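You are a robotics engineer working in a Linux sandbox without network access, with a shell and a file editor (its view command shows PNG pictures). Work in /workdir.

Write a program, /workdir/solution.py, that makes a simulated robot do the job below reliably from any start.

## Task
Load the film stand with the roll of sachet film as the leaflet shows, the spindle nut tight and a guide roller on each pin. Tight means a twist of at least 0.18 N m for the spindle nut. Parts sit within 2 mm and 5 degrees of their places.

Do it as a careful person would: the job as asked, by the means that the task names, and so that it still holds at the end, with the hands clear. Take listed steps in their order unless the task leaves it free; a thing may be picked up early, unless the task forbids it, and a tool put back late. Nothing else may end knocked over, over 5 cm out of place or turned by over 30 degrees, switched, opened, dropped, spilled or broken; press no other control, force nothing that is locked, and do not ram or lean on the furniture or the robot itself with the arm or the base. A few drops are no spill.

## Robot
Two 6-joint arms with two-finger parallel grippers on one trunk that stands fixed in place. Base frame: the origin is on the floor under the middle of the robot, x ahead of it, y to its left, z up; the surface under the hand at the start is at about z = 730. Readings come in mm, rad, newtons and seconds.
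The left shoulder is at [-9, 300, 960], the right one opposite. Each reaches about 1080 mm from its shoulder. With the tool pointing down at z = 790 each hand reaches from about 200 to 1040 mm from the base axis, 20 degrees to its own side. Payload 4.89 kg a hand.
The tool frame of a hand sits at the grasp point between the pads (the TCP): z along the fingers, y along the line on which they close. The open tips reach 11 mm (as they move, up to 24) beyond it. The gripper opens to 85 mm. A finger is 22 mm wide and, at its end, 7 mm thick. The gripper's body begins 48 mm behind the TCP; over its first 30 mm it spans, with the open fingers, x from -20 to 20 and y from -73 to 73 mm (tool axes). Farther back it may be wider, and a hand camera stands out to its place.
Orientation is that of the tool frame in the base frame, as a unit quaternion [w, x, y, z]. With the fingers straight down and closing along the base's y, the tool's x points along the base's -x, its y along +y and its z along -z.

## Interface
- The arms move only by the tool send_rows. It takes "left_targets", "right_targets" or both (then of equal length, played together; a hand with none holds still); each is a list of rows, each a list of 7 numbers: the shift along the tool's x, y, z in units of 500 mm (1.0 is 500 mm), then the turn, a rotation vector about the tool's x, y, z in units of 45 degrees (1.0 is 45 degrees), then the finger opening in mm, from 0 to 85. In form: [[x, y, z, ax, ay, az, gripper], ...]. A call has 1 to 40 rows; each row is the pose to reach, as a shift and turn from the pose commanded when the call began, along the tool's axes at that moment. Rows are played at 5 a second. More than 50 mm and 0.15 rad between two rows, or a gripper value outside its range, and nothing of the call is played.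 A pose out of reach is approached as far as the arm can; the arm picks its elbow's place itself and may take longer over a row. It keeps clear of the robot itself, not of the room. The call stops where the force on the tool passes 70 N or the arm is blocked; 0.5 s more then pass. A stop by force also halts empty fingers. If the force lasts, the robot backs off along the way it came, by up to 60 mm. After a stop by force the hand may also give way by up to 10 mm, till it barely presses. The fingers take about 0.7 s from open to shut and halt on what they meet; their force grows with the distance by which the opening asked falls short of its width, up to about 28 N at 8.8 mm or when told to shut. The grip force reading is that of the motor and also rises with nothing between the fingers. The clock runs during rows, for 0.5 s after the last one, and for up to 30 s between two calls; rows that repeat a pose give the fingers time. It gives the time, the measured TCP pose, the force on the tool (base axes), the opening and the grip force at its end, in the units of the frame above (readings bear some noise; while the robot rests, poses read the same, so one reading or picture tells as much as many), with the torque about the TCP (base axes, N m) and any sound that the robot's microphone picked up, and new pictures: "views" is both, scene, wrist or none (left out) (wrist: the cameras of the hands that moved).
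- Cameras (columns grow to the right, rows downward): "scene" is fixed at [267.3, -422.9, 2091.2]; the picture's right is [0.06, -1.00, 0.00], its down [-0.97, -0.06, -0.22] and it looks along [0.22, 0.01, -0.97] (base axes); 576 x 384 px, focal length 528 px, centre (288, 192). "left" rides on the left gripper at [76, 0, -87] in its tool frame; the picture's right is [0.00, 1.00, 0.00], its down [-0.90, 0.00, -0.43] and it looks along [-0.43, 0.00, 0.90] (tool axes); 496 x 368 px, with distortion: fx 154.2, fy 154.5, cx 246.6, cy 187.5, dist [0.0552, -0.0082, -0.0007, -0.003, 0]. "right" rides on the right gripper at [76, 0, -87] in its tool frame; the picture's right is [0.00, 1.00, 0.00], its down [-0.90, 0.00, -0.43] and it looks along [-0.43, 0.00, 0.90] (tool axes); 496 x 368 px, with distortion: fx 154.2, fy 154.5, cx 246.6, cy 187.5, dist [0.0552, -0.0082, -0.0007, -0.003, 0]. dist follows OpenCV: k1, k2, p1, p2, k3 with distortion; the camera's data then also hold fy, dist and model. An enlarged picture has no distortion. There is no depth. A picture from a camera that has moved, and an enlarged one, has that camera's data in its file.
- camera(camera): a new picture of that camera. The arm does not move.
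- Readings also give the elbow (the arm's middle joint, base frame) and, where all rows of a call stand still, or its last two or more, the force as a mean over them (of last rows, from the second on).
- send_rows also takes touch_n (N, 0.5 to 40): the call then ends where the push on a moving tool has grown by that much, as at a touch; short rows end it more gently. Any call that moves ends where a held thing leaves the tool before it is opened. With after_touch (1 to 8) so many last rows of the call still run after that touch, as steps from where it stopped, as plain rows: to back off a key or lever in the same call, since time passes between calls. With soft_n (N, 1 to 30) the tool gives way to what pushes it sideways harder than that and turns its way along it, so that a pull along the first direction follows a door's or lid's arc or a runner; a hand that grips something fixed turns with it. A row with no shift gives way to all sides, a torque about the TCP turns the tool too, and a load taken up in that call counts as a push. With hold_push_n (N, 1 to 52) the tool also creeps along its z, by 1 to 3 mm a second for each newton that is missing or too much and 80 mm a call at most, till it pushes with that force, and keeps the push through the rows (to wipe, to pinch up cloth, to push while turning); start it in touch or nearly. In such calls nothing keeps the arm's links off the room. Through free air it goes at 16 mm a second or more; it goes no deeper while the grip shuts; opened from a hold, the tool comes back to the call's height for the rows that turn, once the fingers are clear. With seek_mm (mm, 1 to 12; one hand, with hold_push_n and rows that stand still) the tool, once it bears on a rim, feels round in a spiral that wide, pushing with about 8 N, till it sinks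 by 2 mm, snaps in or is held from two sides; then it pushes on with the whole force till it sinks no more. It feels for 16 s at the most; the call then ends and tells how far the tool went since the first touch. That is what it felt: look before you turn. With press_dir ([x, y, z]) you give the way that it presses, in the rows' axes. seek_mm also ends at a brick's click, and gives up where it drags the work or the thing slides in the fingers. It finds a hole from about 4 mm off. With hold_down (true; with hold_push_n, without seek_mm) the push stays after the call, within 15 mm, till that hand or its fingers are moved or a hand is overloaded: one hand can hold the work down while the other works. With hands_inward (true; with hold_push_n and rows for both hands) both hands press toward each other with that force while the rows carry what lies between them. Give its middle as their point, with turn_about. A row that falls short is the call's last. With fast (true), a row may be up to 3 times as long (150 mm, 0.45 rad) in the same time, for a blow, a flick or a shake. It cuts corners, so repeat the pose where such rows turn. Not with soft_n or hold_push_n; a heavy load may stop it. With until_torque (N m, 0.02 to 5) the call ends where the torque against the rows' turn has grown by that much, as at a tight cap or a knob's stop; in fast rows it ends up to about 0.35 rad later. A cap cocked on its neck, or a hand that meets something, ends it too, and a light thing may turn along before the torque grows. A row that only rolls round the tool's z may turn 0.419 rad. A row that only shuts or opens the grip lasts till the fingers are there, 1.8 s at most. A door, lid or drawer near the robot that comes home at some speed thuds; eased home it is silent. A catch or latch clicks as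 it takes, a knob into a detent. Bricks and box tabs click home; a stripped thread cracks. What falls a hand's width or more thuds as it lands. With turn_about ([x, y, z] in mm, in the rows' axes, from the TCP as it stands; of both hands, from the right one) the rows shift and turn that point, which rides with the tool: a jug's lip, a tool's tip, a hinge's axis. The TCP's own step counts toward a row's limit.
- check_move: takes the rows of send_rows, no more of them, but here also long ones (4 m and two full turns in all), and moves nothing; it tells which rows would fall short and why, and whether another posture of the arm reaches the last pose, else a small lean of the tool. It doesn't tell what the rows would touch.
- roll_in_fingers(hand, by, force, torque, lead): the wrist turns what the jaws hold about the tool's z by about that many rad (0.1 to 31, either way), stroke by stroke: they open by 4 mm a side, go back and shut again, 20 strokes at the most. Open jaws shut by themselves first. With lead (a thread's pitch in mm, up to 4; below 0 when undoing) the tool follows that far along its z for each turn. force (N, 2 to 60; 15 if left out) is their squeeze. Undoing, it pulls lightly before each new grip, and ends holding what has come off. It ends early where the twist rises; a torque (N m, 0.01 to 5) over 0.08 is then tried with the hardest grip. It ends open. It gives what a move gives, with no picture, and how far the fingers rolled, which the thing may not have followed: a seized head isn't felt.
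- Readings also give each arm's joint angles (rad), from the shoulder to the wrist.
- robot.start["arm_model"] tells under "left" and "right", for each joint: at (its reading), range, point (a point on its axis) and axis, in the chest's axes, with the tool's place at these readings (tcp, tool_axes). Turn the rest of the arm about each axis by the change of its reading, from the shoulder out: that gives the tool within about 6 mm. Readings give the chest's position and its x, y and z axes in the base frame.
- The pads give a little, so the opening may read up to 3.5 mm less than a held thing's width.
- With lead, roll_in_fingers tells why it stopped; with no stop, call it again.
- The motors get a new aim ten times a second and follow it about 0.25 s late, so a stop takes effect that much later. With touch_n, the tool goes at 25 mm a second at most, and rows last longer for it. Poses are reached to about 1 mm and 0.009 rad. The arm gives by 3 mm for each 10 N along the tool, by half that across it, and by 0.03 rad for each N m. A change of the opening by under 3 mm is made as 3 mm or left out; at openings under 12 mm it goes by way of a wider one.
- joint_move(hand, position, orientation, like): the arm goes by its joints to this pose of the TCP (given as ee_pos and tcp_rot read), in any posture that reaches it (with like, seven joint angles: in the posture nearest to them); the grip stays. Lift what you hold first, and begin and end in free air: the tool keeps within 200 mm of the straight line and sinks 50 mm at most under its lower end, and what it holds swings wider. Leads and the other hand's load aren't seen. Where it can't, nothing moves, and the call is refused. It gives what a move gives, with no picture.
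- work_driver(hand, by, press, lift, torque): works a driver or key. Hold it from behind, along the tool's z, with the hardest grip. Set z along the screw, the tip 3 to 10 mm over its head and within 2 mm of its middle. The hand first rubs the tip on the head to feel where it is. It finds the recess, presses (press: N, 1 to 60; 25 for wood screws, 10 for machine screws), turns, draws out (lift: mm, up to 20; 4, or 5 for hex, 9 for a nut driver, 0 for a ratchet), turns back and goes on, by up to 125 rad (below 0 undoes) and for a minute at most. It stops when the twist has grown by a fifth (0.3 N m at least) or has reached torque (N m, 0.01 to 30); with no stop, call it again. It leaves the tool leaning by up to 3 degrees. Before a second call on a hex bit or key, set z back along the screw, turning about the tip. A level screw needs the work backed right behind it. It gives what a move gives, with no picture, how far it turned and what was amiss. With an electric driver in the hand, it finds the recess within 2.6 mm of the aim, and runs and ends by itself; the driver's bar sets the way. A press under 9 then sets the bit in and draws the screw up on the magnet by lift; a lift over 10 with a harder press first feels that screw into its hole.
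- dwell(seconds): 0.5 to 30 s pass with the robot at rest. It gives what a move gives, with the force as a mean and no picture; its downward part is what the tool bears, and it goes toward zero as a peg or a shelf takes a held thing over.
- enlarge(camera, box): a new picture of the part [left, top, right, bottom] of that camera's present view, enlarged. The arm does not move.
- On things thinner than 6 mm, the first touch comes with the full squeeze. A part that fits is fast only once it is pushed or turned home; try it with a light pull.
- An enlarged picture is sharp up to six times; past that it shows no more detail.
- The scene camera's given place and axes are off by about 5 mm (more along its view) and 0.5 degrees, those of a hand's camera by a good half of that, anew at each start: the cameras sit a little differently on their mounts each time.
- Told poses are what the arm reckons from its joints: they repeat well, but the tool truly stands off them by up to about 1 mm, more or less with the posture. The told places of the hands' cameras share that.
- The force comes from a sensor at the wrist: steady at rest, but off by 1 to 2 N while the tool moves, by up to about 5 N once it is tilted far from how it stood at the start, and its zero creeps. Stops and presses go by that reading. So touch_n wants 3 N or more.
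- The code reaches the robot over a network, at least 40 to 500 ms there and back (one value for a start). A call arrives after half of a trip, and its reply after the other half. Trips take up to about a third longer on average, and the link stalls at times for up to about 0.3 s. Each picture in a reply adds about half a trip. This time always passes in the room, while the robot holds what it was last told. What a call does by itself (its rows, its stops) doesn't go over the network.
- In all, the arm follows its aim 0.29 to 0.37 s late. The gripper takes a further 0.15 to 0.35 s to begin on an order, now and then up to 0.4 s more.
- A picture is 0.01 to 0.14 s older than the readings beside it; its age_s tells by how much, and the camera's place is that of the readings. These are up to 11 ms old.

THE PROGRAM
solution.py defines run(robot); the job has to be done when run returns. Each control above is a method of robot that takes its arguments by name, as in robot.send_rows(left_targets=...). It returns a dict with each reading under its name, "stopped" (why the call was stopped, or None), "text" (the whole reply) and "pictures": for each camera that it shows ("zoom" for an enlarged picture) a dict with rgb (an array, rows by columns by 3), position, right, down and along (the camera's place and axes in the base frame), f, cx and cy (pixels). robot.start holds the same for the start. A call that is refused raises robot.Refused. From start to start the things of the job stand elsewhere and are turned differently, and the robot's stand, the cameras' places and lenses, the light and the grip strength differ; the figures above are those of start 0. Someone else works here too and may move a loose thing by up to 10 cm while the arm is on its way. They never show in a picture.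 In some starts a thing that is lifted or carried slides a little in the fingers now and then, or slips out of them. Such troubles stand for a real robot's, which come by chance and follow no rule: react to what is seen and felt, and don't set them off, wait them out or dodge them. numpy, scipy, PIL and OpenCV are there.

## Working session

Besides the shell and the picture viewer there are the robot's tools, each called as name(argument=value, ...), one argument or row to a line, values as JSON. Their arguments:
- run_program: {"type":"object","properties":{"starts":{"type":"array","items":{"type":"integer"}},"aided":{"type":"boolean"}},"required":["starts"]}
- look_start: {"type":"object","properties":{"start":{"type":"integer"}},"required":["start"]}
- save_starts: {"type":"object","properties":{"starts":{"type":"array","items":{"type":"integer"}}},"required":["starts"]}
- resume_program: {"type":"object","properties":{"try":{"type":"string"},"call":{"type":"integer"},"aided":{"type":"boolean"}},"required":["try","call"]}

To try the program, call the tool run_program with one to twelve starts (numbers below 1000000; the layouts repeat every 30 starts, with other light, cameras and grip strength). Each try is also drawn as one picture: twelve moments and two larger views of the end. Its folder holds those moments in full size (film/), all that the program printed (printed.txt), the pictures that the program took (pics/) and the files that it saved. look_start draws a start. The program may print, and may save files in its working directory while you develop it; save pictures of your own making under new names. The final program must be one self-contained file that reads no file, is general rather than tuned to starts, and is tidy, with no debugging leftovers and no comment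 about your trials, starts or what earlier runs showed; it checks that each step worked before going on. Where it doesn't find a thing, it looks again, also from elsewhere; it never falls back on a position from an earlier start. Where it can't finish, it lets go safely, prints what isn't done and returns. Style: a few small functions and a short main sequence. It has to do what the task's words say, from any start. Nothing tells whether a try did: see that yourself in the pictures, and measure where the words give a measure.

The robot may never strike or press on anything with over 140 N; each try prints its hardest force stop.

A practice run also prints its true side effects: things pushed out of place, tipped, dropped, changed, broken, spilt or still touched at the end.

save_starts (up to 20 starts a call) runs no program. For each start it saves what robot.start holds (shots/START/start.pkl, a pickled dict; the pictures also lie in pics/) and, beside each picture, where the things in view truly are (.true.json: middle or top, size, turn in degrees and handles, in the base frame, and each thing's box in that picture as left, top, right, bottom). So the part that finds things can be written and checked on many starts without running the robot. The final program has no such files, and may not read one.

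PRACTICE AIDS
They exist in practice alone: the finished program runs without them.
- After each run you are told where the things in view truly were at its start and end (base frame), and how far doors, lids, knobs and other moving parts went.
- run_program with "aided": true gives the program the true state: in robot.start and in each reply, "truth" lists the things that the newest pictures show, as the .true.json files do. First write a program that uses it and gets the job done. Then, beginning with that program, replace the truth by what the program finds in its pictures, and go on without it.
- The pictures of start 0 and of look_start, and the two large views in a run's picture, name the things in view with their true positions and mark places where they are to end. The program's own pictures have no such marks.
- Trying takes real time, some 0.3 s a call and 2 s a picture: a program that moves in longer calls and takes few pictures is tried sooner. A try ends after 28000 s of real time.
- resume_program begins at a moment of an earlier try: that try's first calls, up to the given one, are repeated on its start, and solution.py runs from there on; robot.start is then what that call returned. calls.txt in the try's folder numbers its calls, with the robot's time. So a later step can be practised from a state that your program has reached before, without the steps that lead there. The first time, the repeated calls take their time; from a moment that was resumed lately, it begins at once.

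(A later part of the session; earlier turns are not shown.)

View /workdir/runs/058_start4156/film.png

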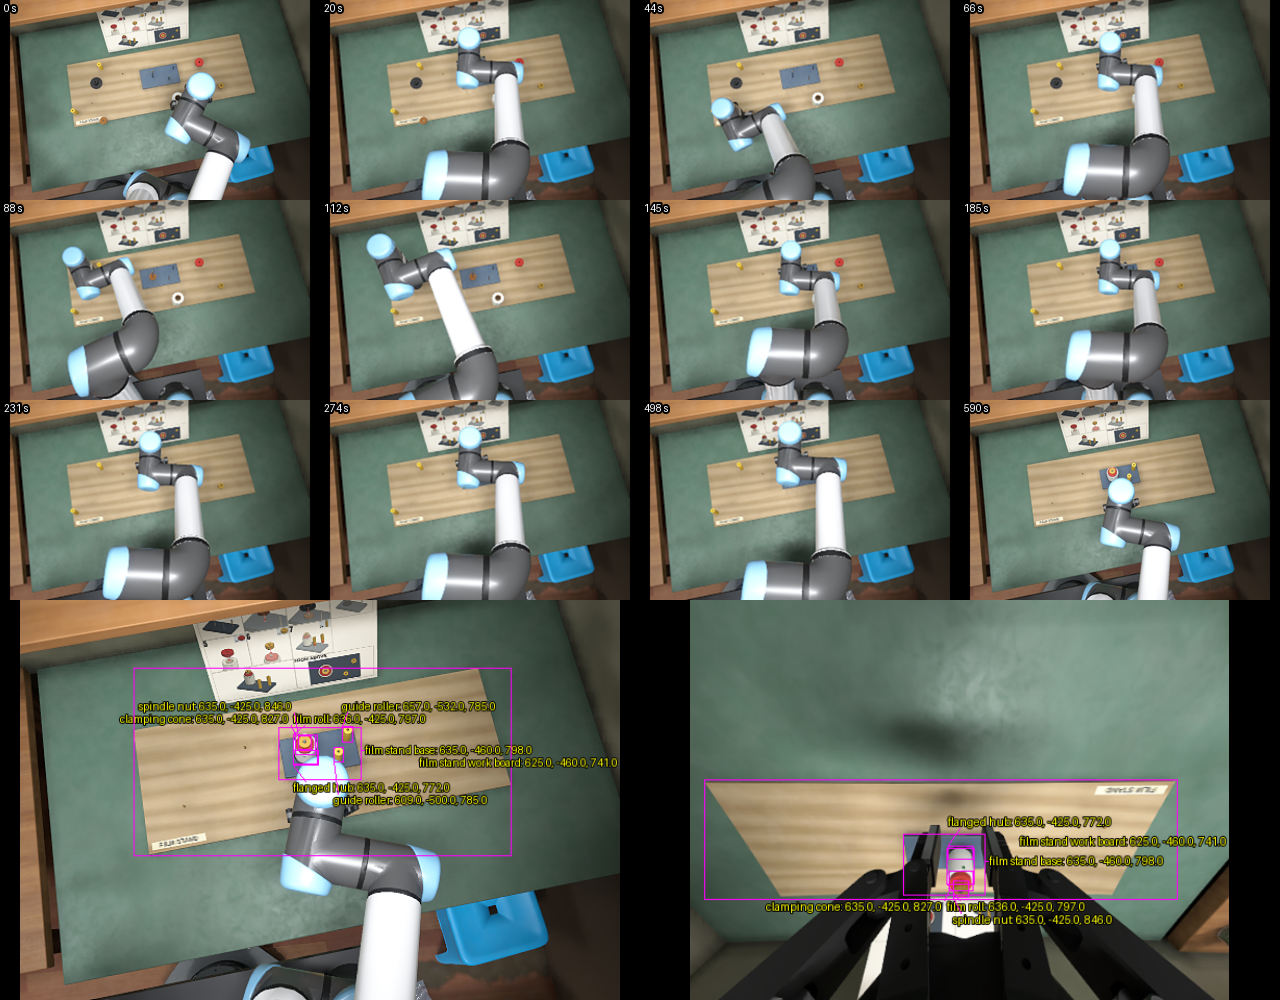

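View /workdir/runs/058_start4167/film.png

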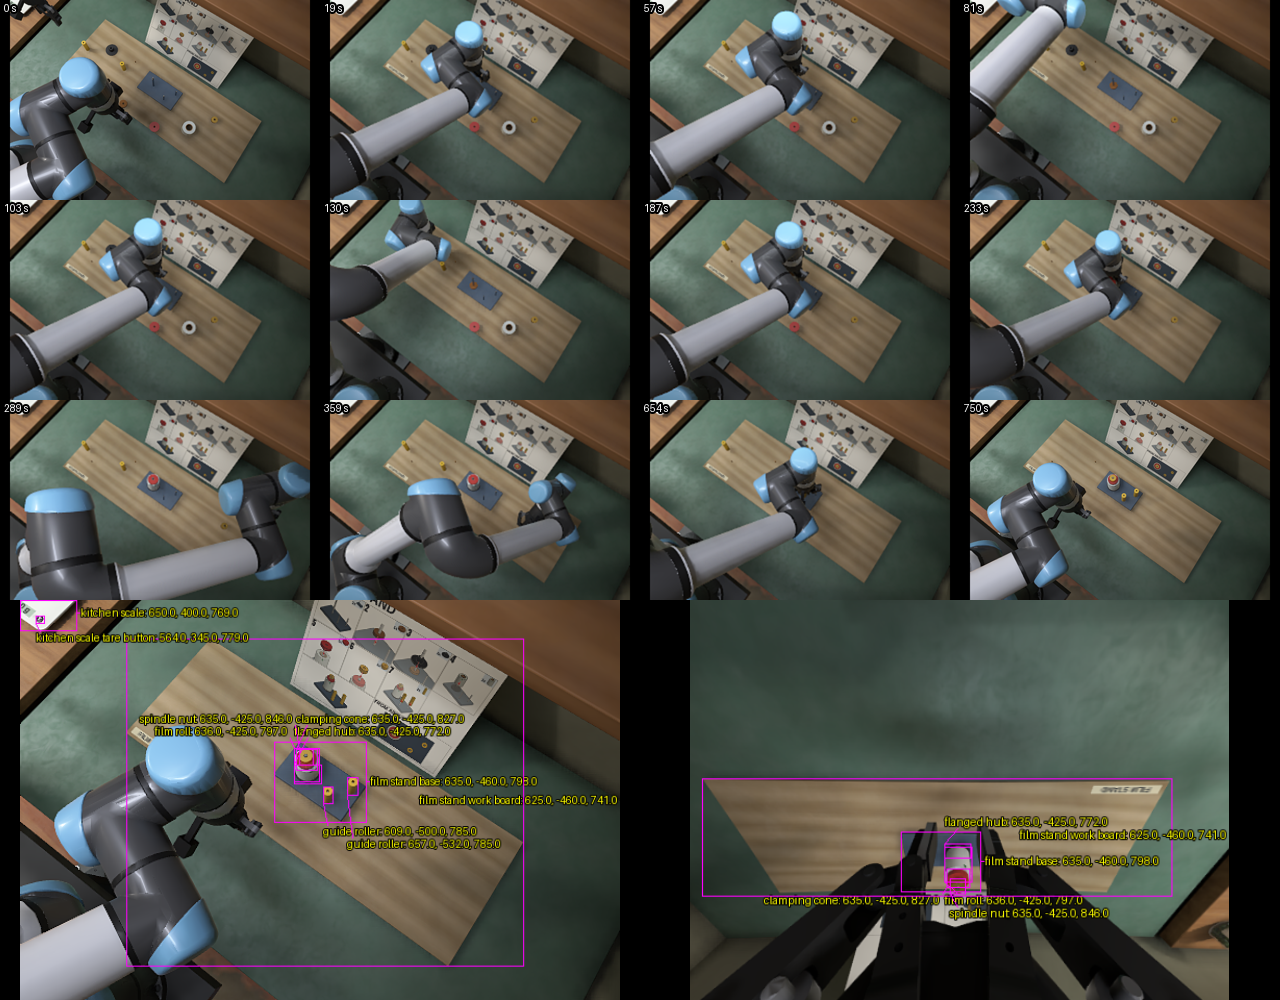

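```bash
cd /workdir && ls runs/058_start4167/pics | head -8; cat runs/058_start4167/pics/$(ls runs/058_start4167/pics | grep zoom | grep json | head -1); echo; for d in runs/058_*; do echo "$d $(ls $d/pics | grep -c 'zoom.*png') zooms, $(grep -c joint_move $d/calls.txt) joint moves"; done; cat dev/wrap.py | head -80
```

```text
000_left.json
000_left.png
000_right.json
000_right.png
000_scene.json
000_scene.png
001_right.json
001_right.png
{"position": [582.7, -433.8, 1078.2], "right": [0.0001, 1.0, 0.0012], "down": [0.9026, -0.0006, 0.4304], "along": [0.4304, 0.001, -0.9026], "f": 270.6, "cx": 246.1, "cy": 261.8, "age_s": 0.036}
runs/058_start4101 63 zooms, 0 joint moves
runs/058_start4112 57 zooms, 0 joint moves
runs/058_start4123 57 zooms, 0 joint moves
runs/058_start4134 65 zooms, 0 joint moves
runs/058_start4145 57 zooms, 0 joint moves
runs/058_start4156 68 zooms, 0 joint moves
runs/058_start4167 93 zooms, 0 joint moves
runs/058_start4178 59 zooms, 0 joint moves
runs/058_start4189 59 zooms, 0 joint moves
runs/058_start4200 59 zooms, 0 joint moves
runs/058_start4211 57 zooms, 0 joint moves
runs/058_start4222 69 zooms, 0 joint moves


# ======================= DEBUG WRAPPER (dev only) =======================
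import pickle, time as _time
np.set_printoptions(precision=1,suppress=True,linewidth=200)
_S=dict(n=0,hand=None,log=open('log.txt','w'))
def _p(*a):
    h=_S['hand'];print('[%5.0f]'%(h.reply['t'] if h else 0),*a,file=_S['log'],flush=True)
def _pack(v): return dict(position=v.told.at,right=v.told.axes[:,0],down=v.told.axes[:,1],along=v.told.axes[:,2],f=v.f,cx=v.centre[0]+.5,cy=v.centre[1]+.5,rgb=v.rgb.astype(np.uint8))
def _ov(view,items,tag):
    im=(255*(view.rgb/255.)**.7).astype(np.uint8)
    for shape,pose in items:
        _,px,nr=view.outline(shape,pose);o,w=view.snap(px,nr,3)
        for p,a,b in zip(px,o,w): cv2.circle(im,tuple(int(round(x)) for x in p),1 if len(items)==1 else 0,(0,255,0) if abs(a)<1.3 and b>.3 else (255,0,255),-1)
    _S['n']+=1;cv2.imwrite('ov_%03d_%s.jpg'%(_S['n'],tag),im[...,::-1]);return _S['n']
def _fmt(p): return 'None' if p is None else '%s tilt %.1f'%(p.at,angle(p.axis,UP))
def _wrap(name,after):
    f=globals()[name]
    def g(*a,**k):
        try: r=f(*a,**k)
        except Trouble as t:
            _p('TROUBLE in',name,':',t);raise
        after(r,*a,**k);return r
    globals()[name]=g
def _bf(r,part,guesses,view,span=6,least=0):
    n=_ov(view,[(part,r or guesses[0])],part.name.split()[1]+('' if r else '_none'))
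    pickle.dump((part.name,[tuple(g) for g in guesses],_pack(view),view.fix,span),open('bf_%03d.pkl'%n,'wb'))
    _p('   fit#%d'%n,part.name,_fmt(r),'' if r is None else 'agr %.2f d %s'%(agreement(part,r,view),r.at-guesses[0].at))
_wrap('best_fit',_bf)
def _sp(r,view,bench):
    n=_ov(view,[(p,g[0]) for _,p,g in r]+2*[(STAND,bench.stand)],'survey')
    pickle.dump((_pack(view),view.fix,tuple(bench.stand),[(b.name,tuple(p)) for b,p in bench.fixed[5:]]),open('sp_%03d.pkl'%n,'wb'))
    _p('   survey#%d'%n,'; '.join('%s %.2f %s t%.0f'%(p.name.split()[1],sc,g[0].at.round().astype(int),angle(g[0].axis,UP)) for sc,p,g in r))
_wrap('spot_parts',_sp)
_wrap('measure_stand',lambda r,h:_p('stand',r.at,'yaw %.2f'%np.degrees(Rotation.from_matrix(r.axes).as_rotvec()[2]),'fix',h.fix[:3]))
_wrap('plan_grasp',lambda r,h,b,part,pose:_p('grasp',part.name,_fmt(pose),'tool z',r.tool.axis.round(2).tolist(),'y',r.tool.axes[:,1].round(2).tolist(),'lean %.0f'%angle(r.tool.axis,-r.part_pose.axis),'held',r.tool.local(pose.at),'open',r.opening,'room %.1f head %.1f'%(b.room(r.tool.place(hull(r.opening)),pose.at),b.headroom(r.tool.place(hull(r.width))))))
_wrap('set_down',lambda r,h,tool:_p('set down',tool.at,'tool z',tool.axis.round(2).tolist()))
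_wrap('pick',lambda r,h,*a:_p('picked gap',h.read('finger_gap'),'force',h.read('grip_force')))
_wrap('plan_mount',lambda r,*a:_p('   mount plan',r))
_wrap('measure_held',lambda r,h,part,held:_p('   held',r[1].at,'axis',r[1].axis.round(3).tolist(),'change',r[1].at-held.at))
_wrap('find_on_rod',lambda r,h,b,part,rod:_p('on rod',part.name,None if r is None else '%s tilt %.1f'%(r.at-b.seat(part,rod).at,angle(r.axis,UP))))
_swing=Hand.swing
def _swing2(self,goal):
    j=self.read('joint angles');_swing(self,goal);_p('SWING',j.round(2).tolist(),'->',self.read('joint angles').round(2).tolist(),self.reply['stopped'])
Hand.swing=_swing2
for _n in ('mount','find_part','turn_over','let_go','tighten','load'): _wrap(_n,lambda r,*a:None)
_send=Hand.send
def _send2(self,rows,**o):
    if self.side=='right': _S['hand']=self
    r=_send(self,rows,**o)
    ex=[l for l in self.reply['text'].split('\n') if not l.startswith(('t:','left_','right_','chest')) and 'joints allow' not in l]
    if ex or r: _p('      !',self.pose.at,'F',self.read('wrist_force'),[e[:40]+'..' if 'as much as was asked' in e else e[:200] for e in ex])
    return r
Hand.send=_send2
DROP=False
if DROP:
    _mount=mount;_done=set()
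    def mount(hand,bench,part,rod,held):
        if (part,rod) not in _done and np.random.rand()<.7:
            _done.add((part,rod))
            hand.move(cruising(hand.pose),20)
            goal=cruising(Pose(np.r_[bench.tip(rod)[:2],900],hand.pose.axes));rows=hand.rows(goal,20)
            k=np.random.randint(len(rows))
            for r in rows[k:]: r[6]=min(85.,part.width+20.)
            hand.opening=rows[-1][6];hand.send(rows);_p('TESTDROP',part.name,k,len(rows))
            raise Trouble('test drop')
        return _mount(hand,bench,part,rod,held)
FLIP=False
if FLIP:
    _mount=mount;_done=set()
    def mount(hand,bench,part,rod,held):
        rng=np.random.default_rng()
        if (part,rod) not in _done and rng.random()<{RING:.3,HUB:.9,ROLL:0,CONE:.9,NUT:.9,ROLLER:0}[part]:
            _done.add((part,rod))
            for _ in range(10):
                at=bench.stand.place([rng.uniform(-90,40),rng.uniform(-300,200),0]);at[2]=905
                goal=Pose(at,facing(rng.choice([-90,90,-60,60]),rng.uniform(75,105)*rng.choice([-1,1])))
                if hand.reaches(goal) and bench.room(goal.place(hull(85)))>25 and goal.axis[1]*(at[1]-bench.stand.at[1]+100)<0 and goal.axis[1]<0 or (hand.reaches(goal) and bench.room(goal.place(hull(85)))>25 and goal.axis[1]<0): break
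            else: return _mount(hand,bench,part,rod,held)
            if bench.room(goal.place(hull(85)))<25: return _mount(hand,bench,part,rod,held)
```

```bash
cd /workdir && cat > dev/sheet.py <<'E'
import sys,glob,json,cv2,numpy as np
def sheet(start,lo,hi,out,cols=10,w=150):
    fs=sorted(glob.glob(f'runs/058_start{start}/pics/*zoom*.png'))[lo:hi]
    tiles=[]
    for k,f in enumerate(fs):
        im=cv2.imread(f);im=(255*(im/255.)**.75).astype(np.uint8);im=cv2.resize(im,(w,int(w*368/496)),interpolation=cv2.INTER_AREA)
        cv2.putText(im,str(k+lo),(2,12),0,.45,(255,255,0),1);tiles.append(im)
    while len(tiles)%cols: tiles.append(0*tiles[0])
    cv2.imwrite(out,np.vstack([np.hstack(tiles[i:i+cols]) for i in range(0,len(tiles),cols)]))
for s in sys.argv[1:]: sheet(s,9,999,f'dev/sheet_{s}.png')
E
python3 dev/sheet.py 4167 4222 4156 4134 4101 4178 4189 4200
```

```text
(no output)
```

View /workdir/dev/sheet_4167.png

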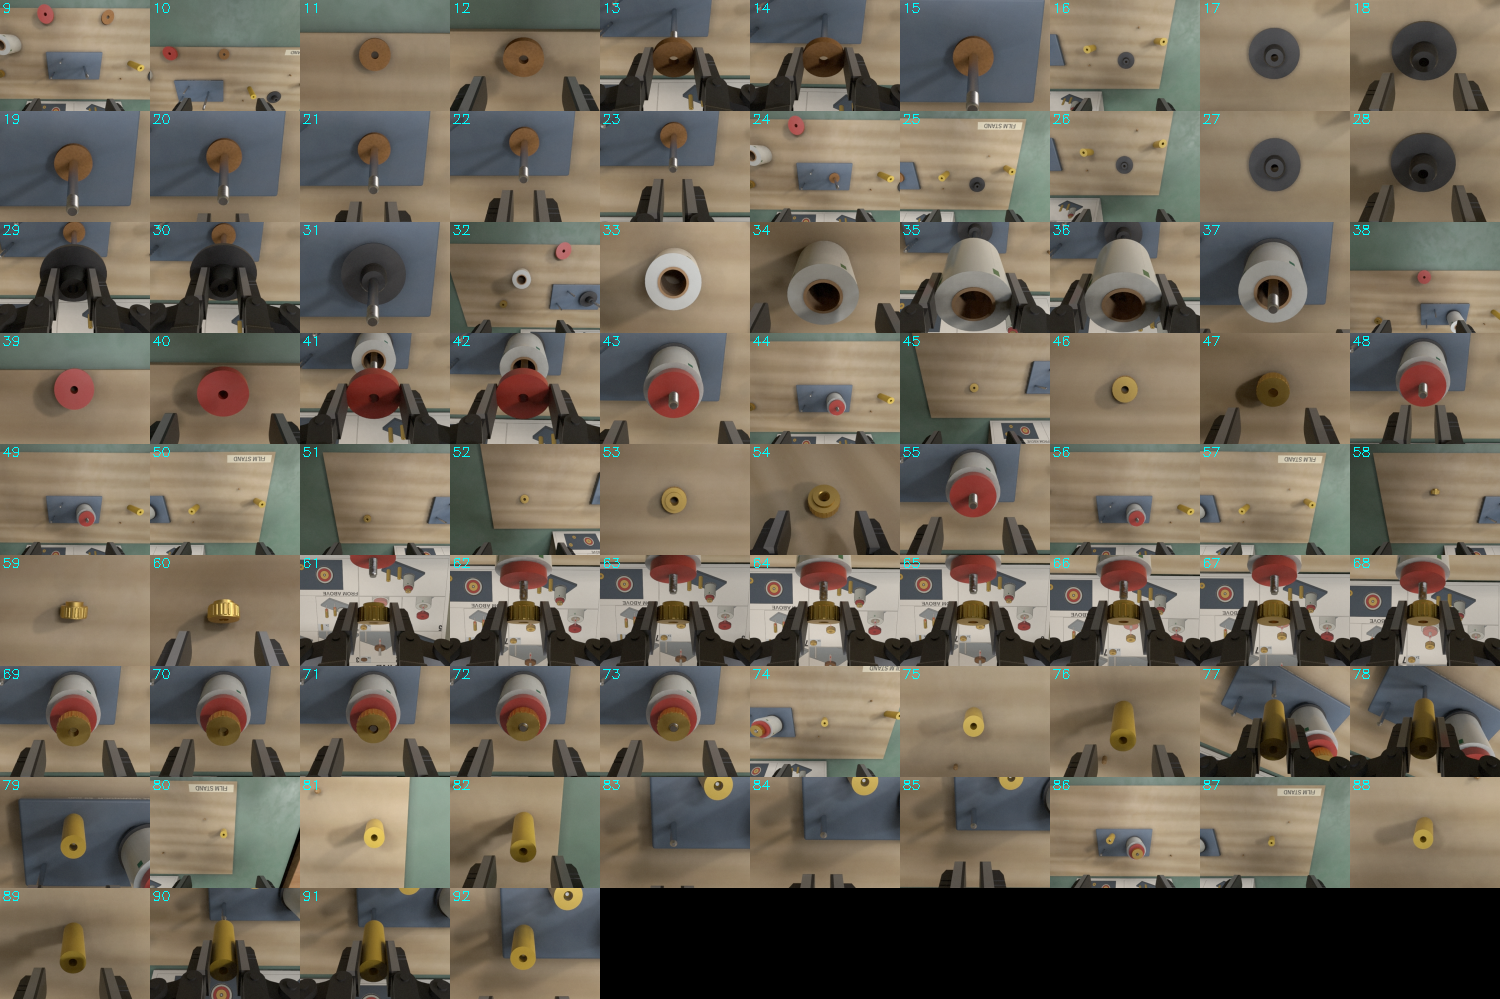

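View /workdir/dev/sheet_4222.png

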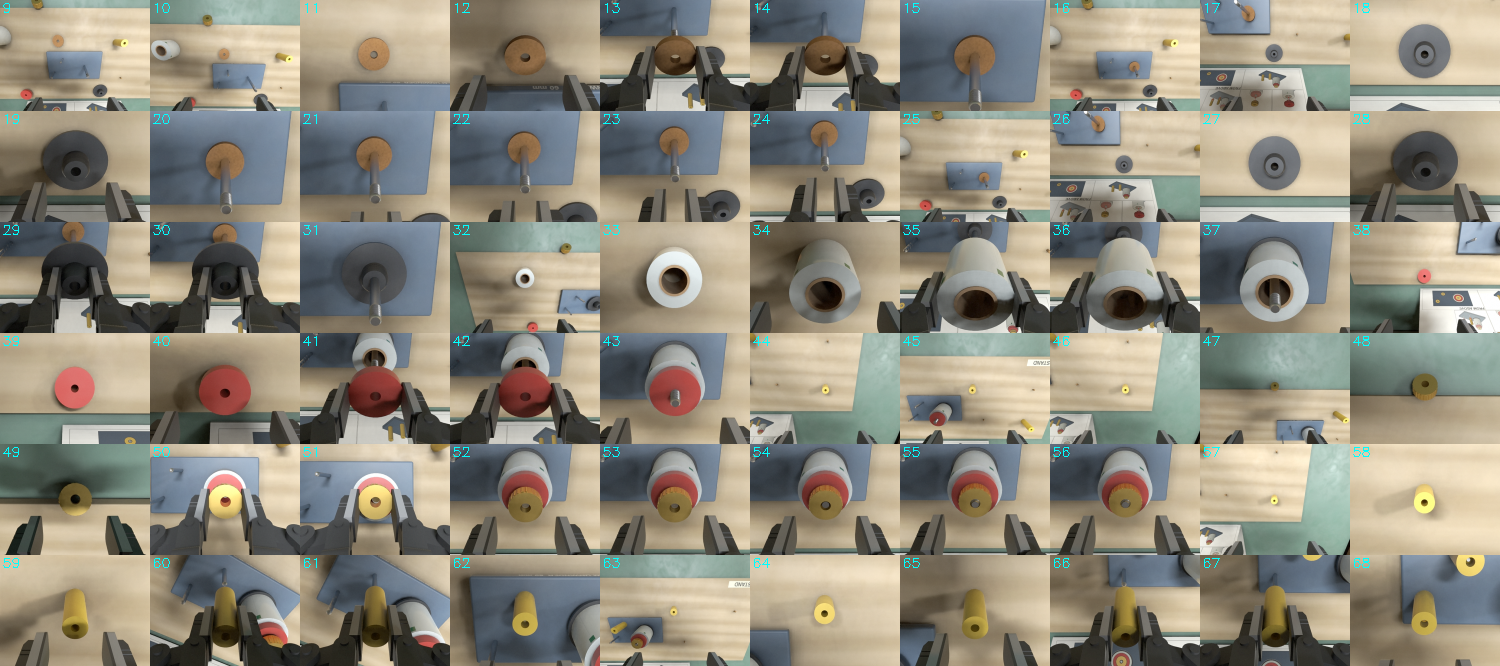

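View /workdir/dev/sheet_4156.png

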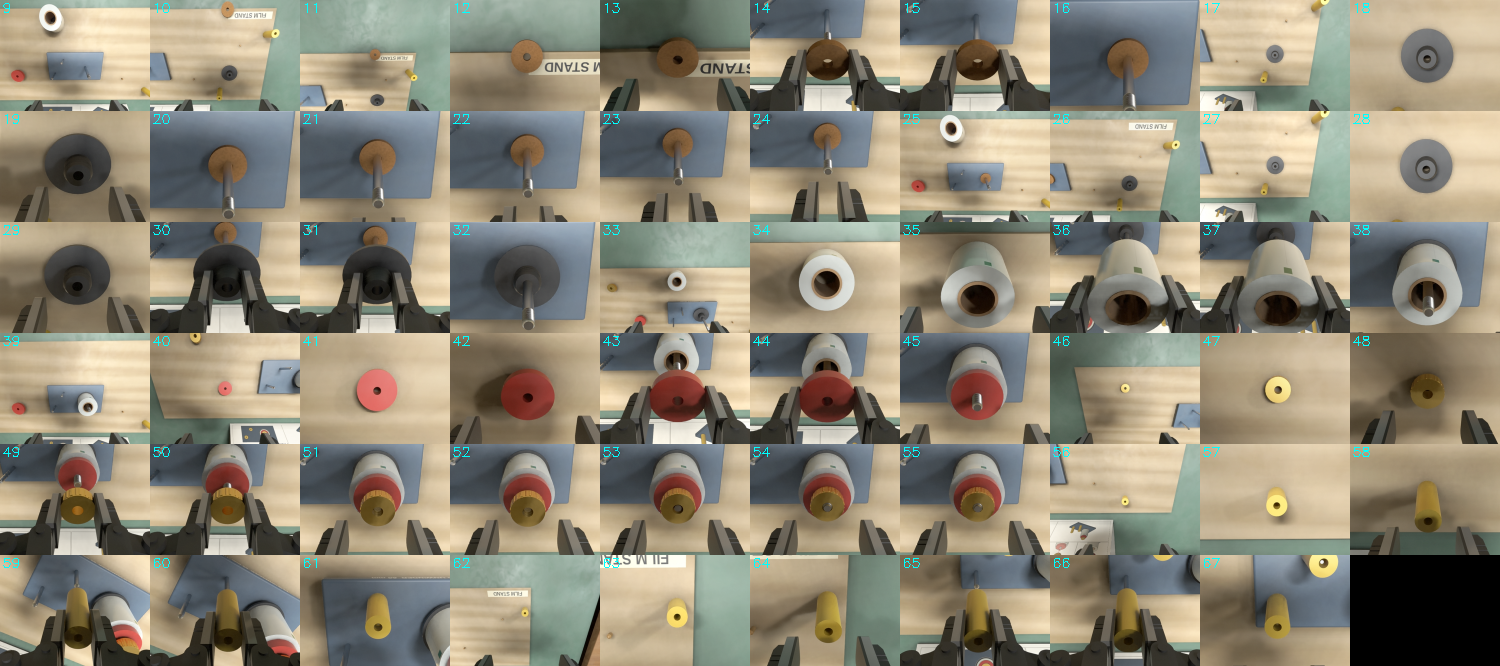

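View /workdir/dev/sheet_4134.png

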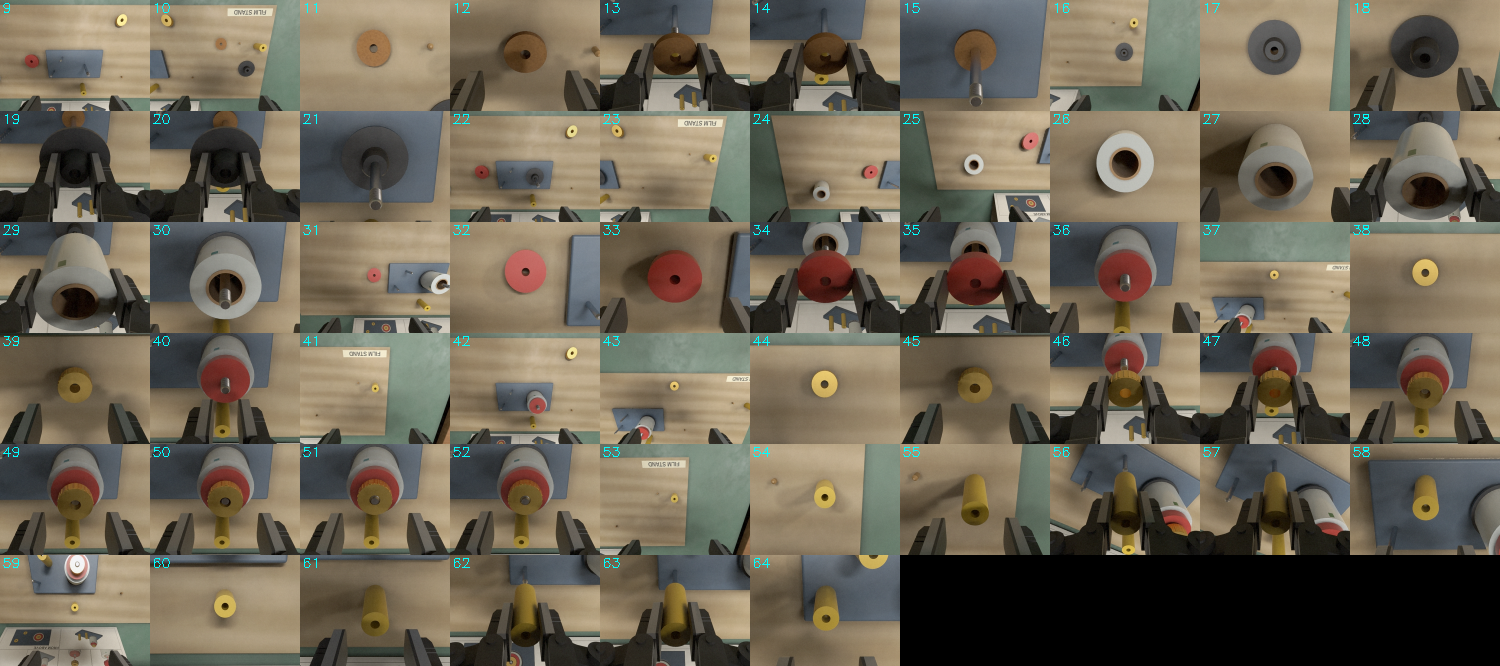

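View /workdir/dev/sheet_4101.png

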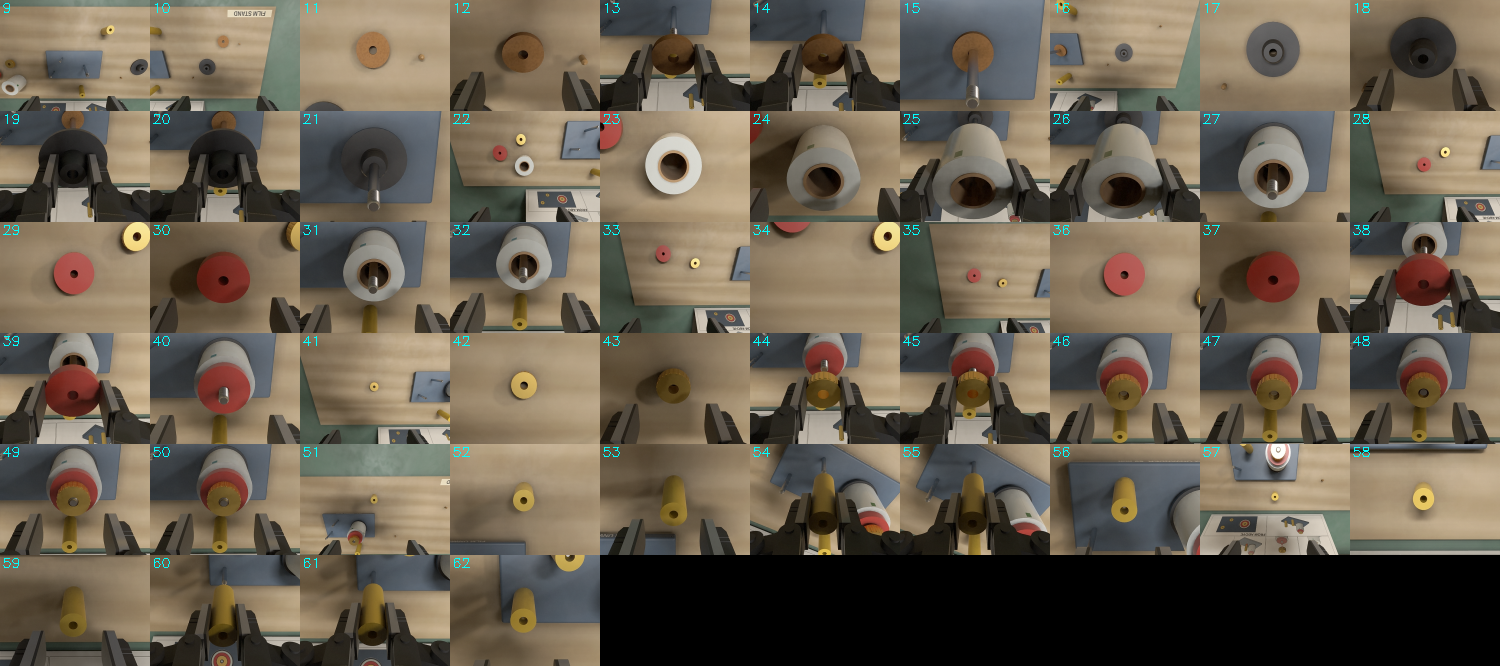

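```bash
cd /workdir && python3 -c "
import cv2,numpy as np
cv2.imwrite('dev/sheet_three.png',np.vstack([cv2.imread(f'dev/sheet_{s}.png') for s in (4178,4189,4200)]))"; cmp solution.py runs/058_start4222/solution.py && echo "solution.py is the file that ran"
```

```text
solution.py is the file that ran
```

View /workdir/dev/sheet_three.png

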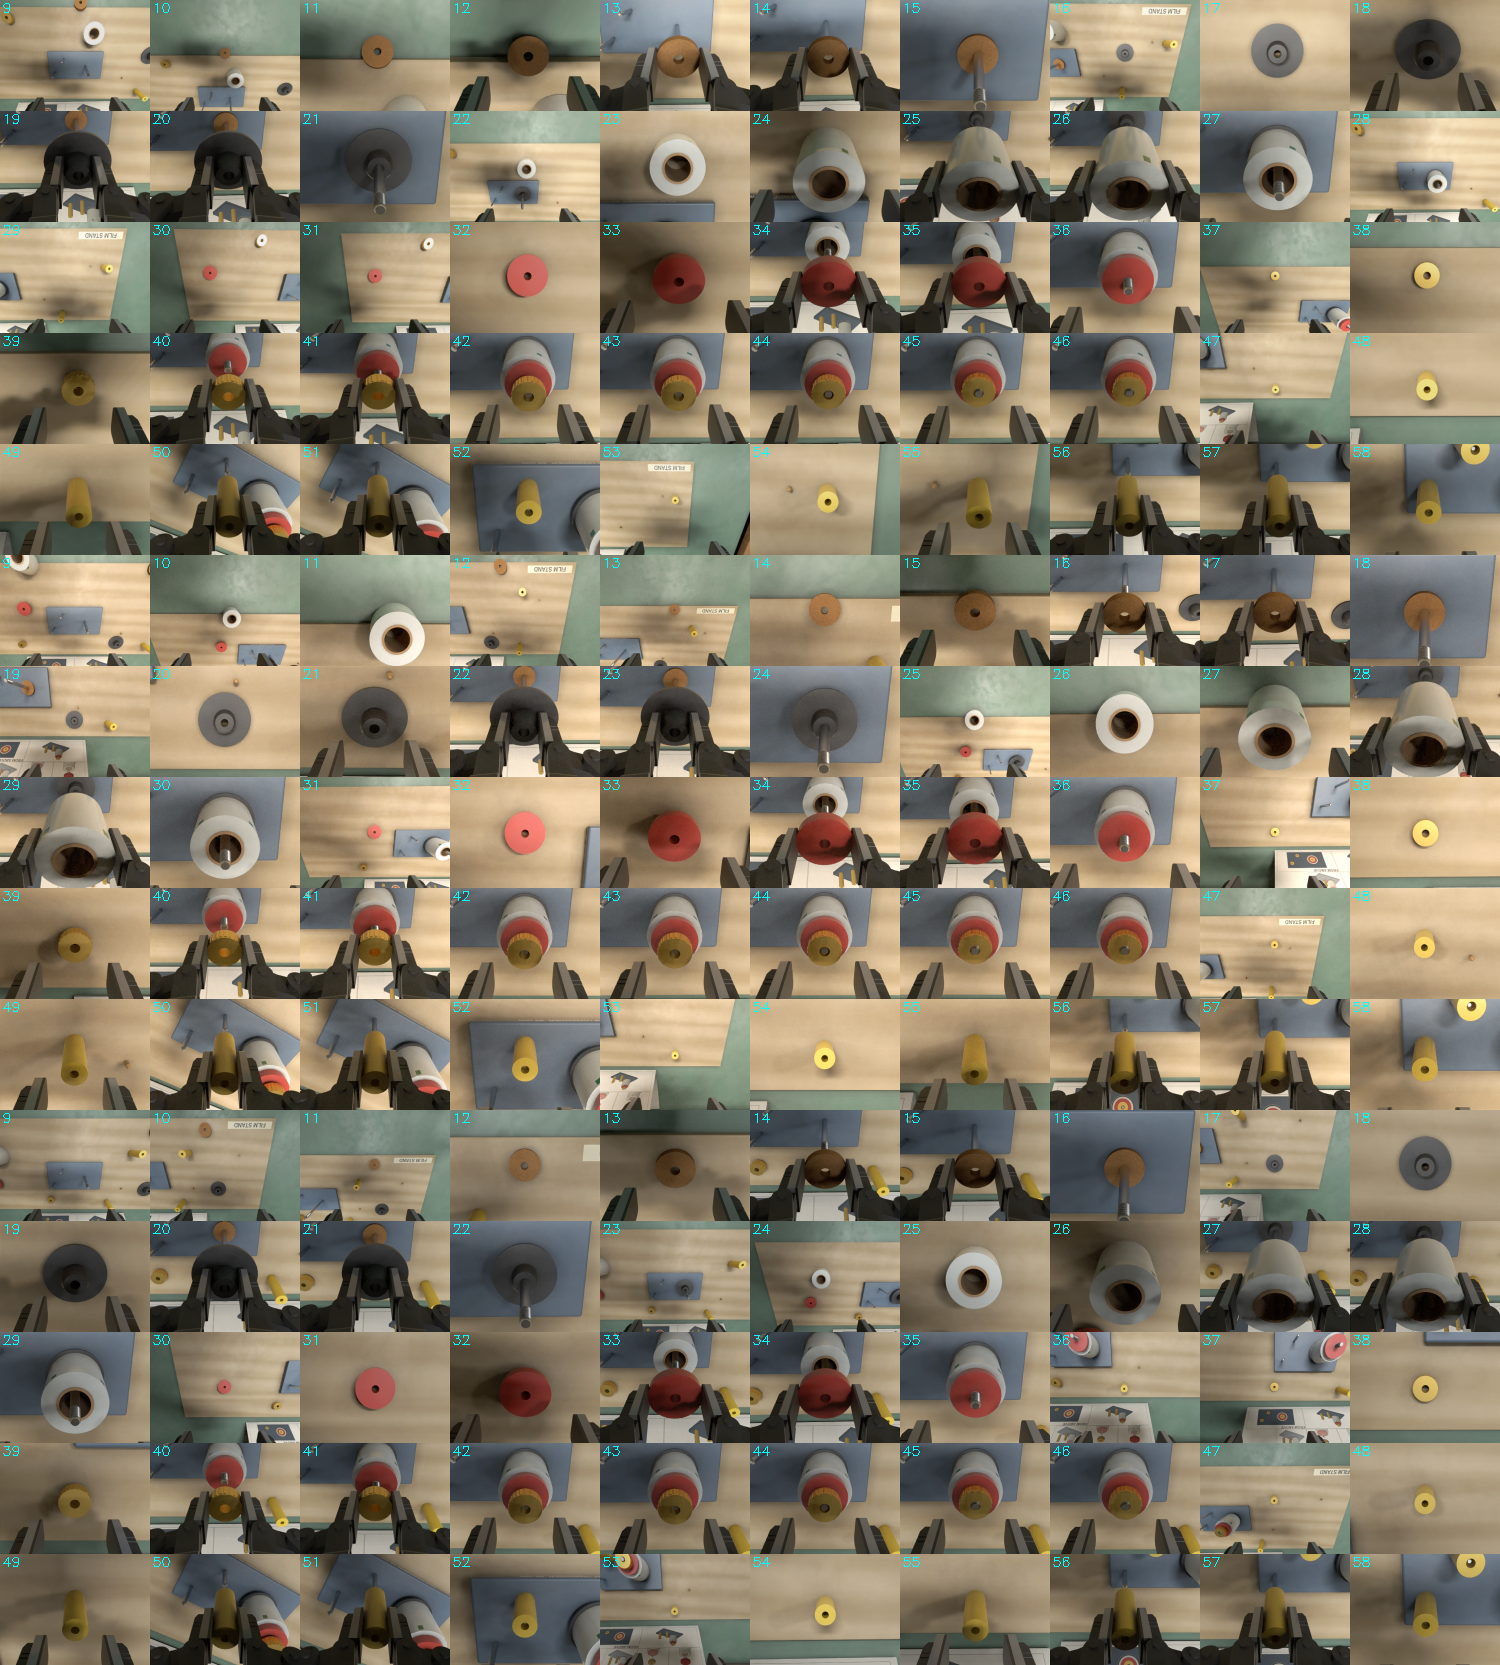

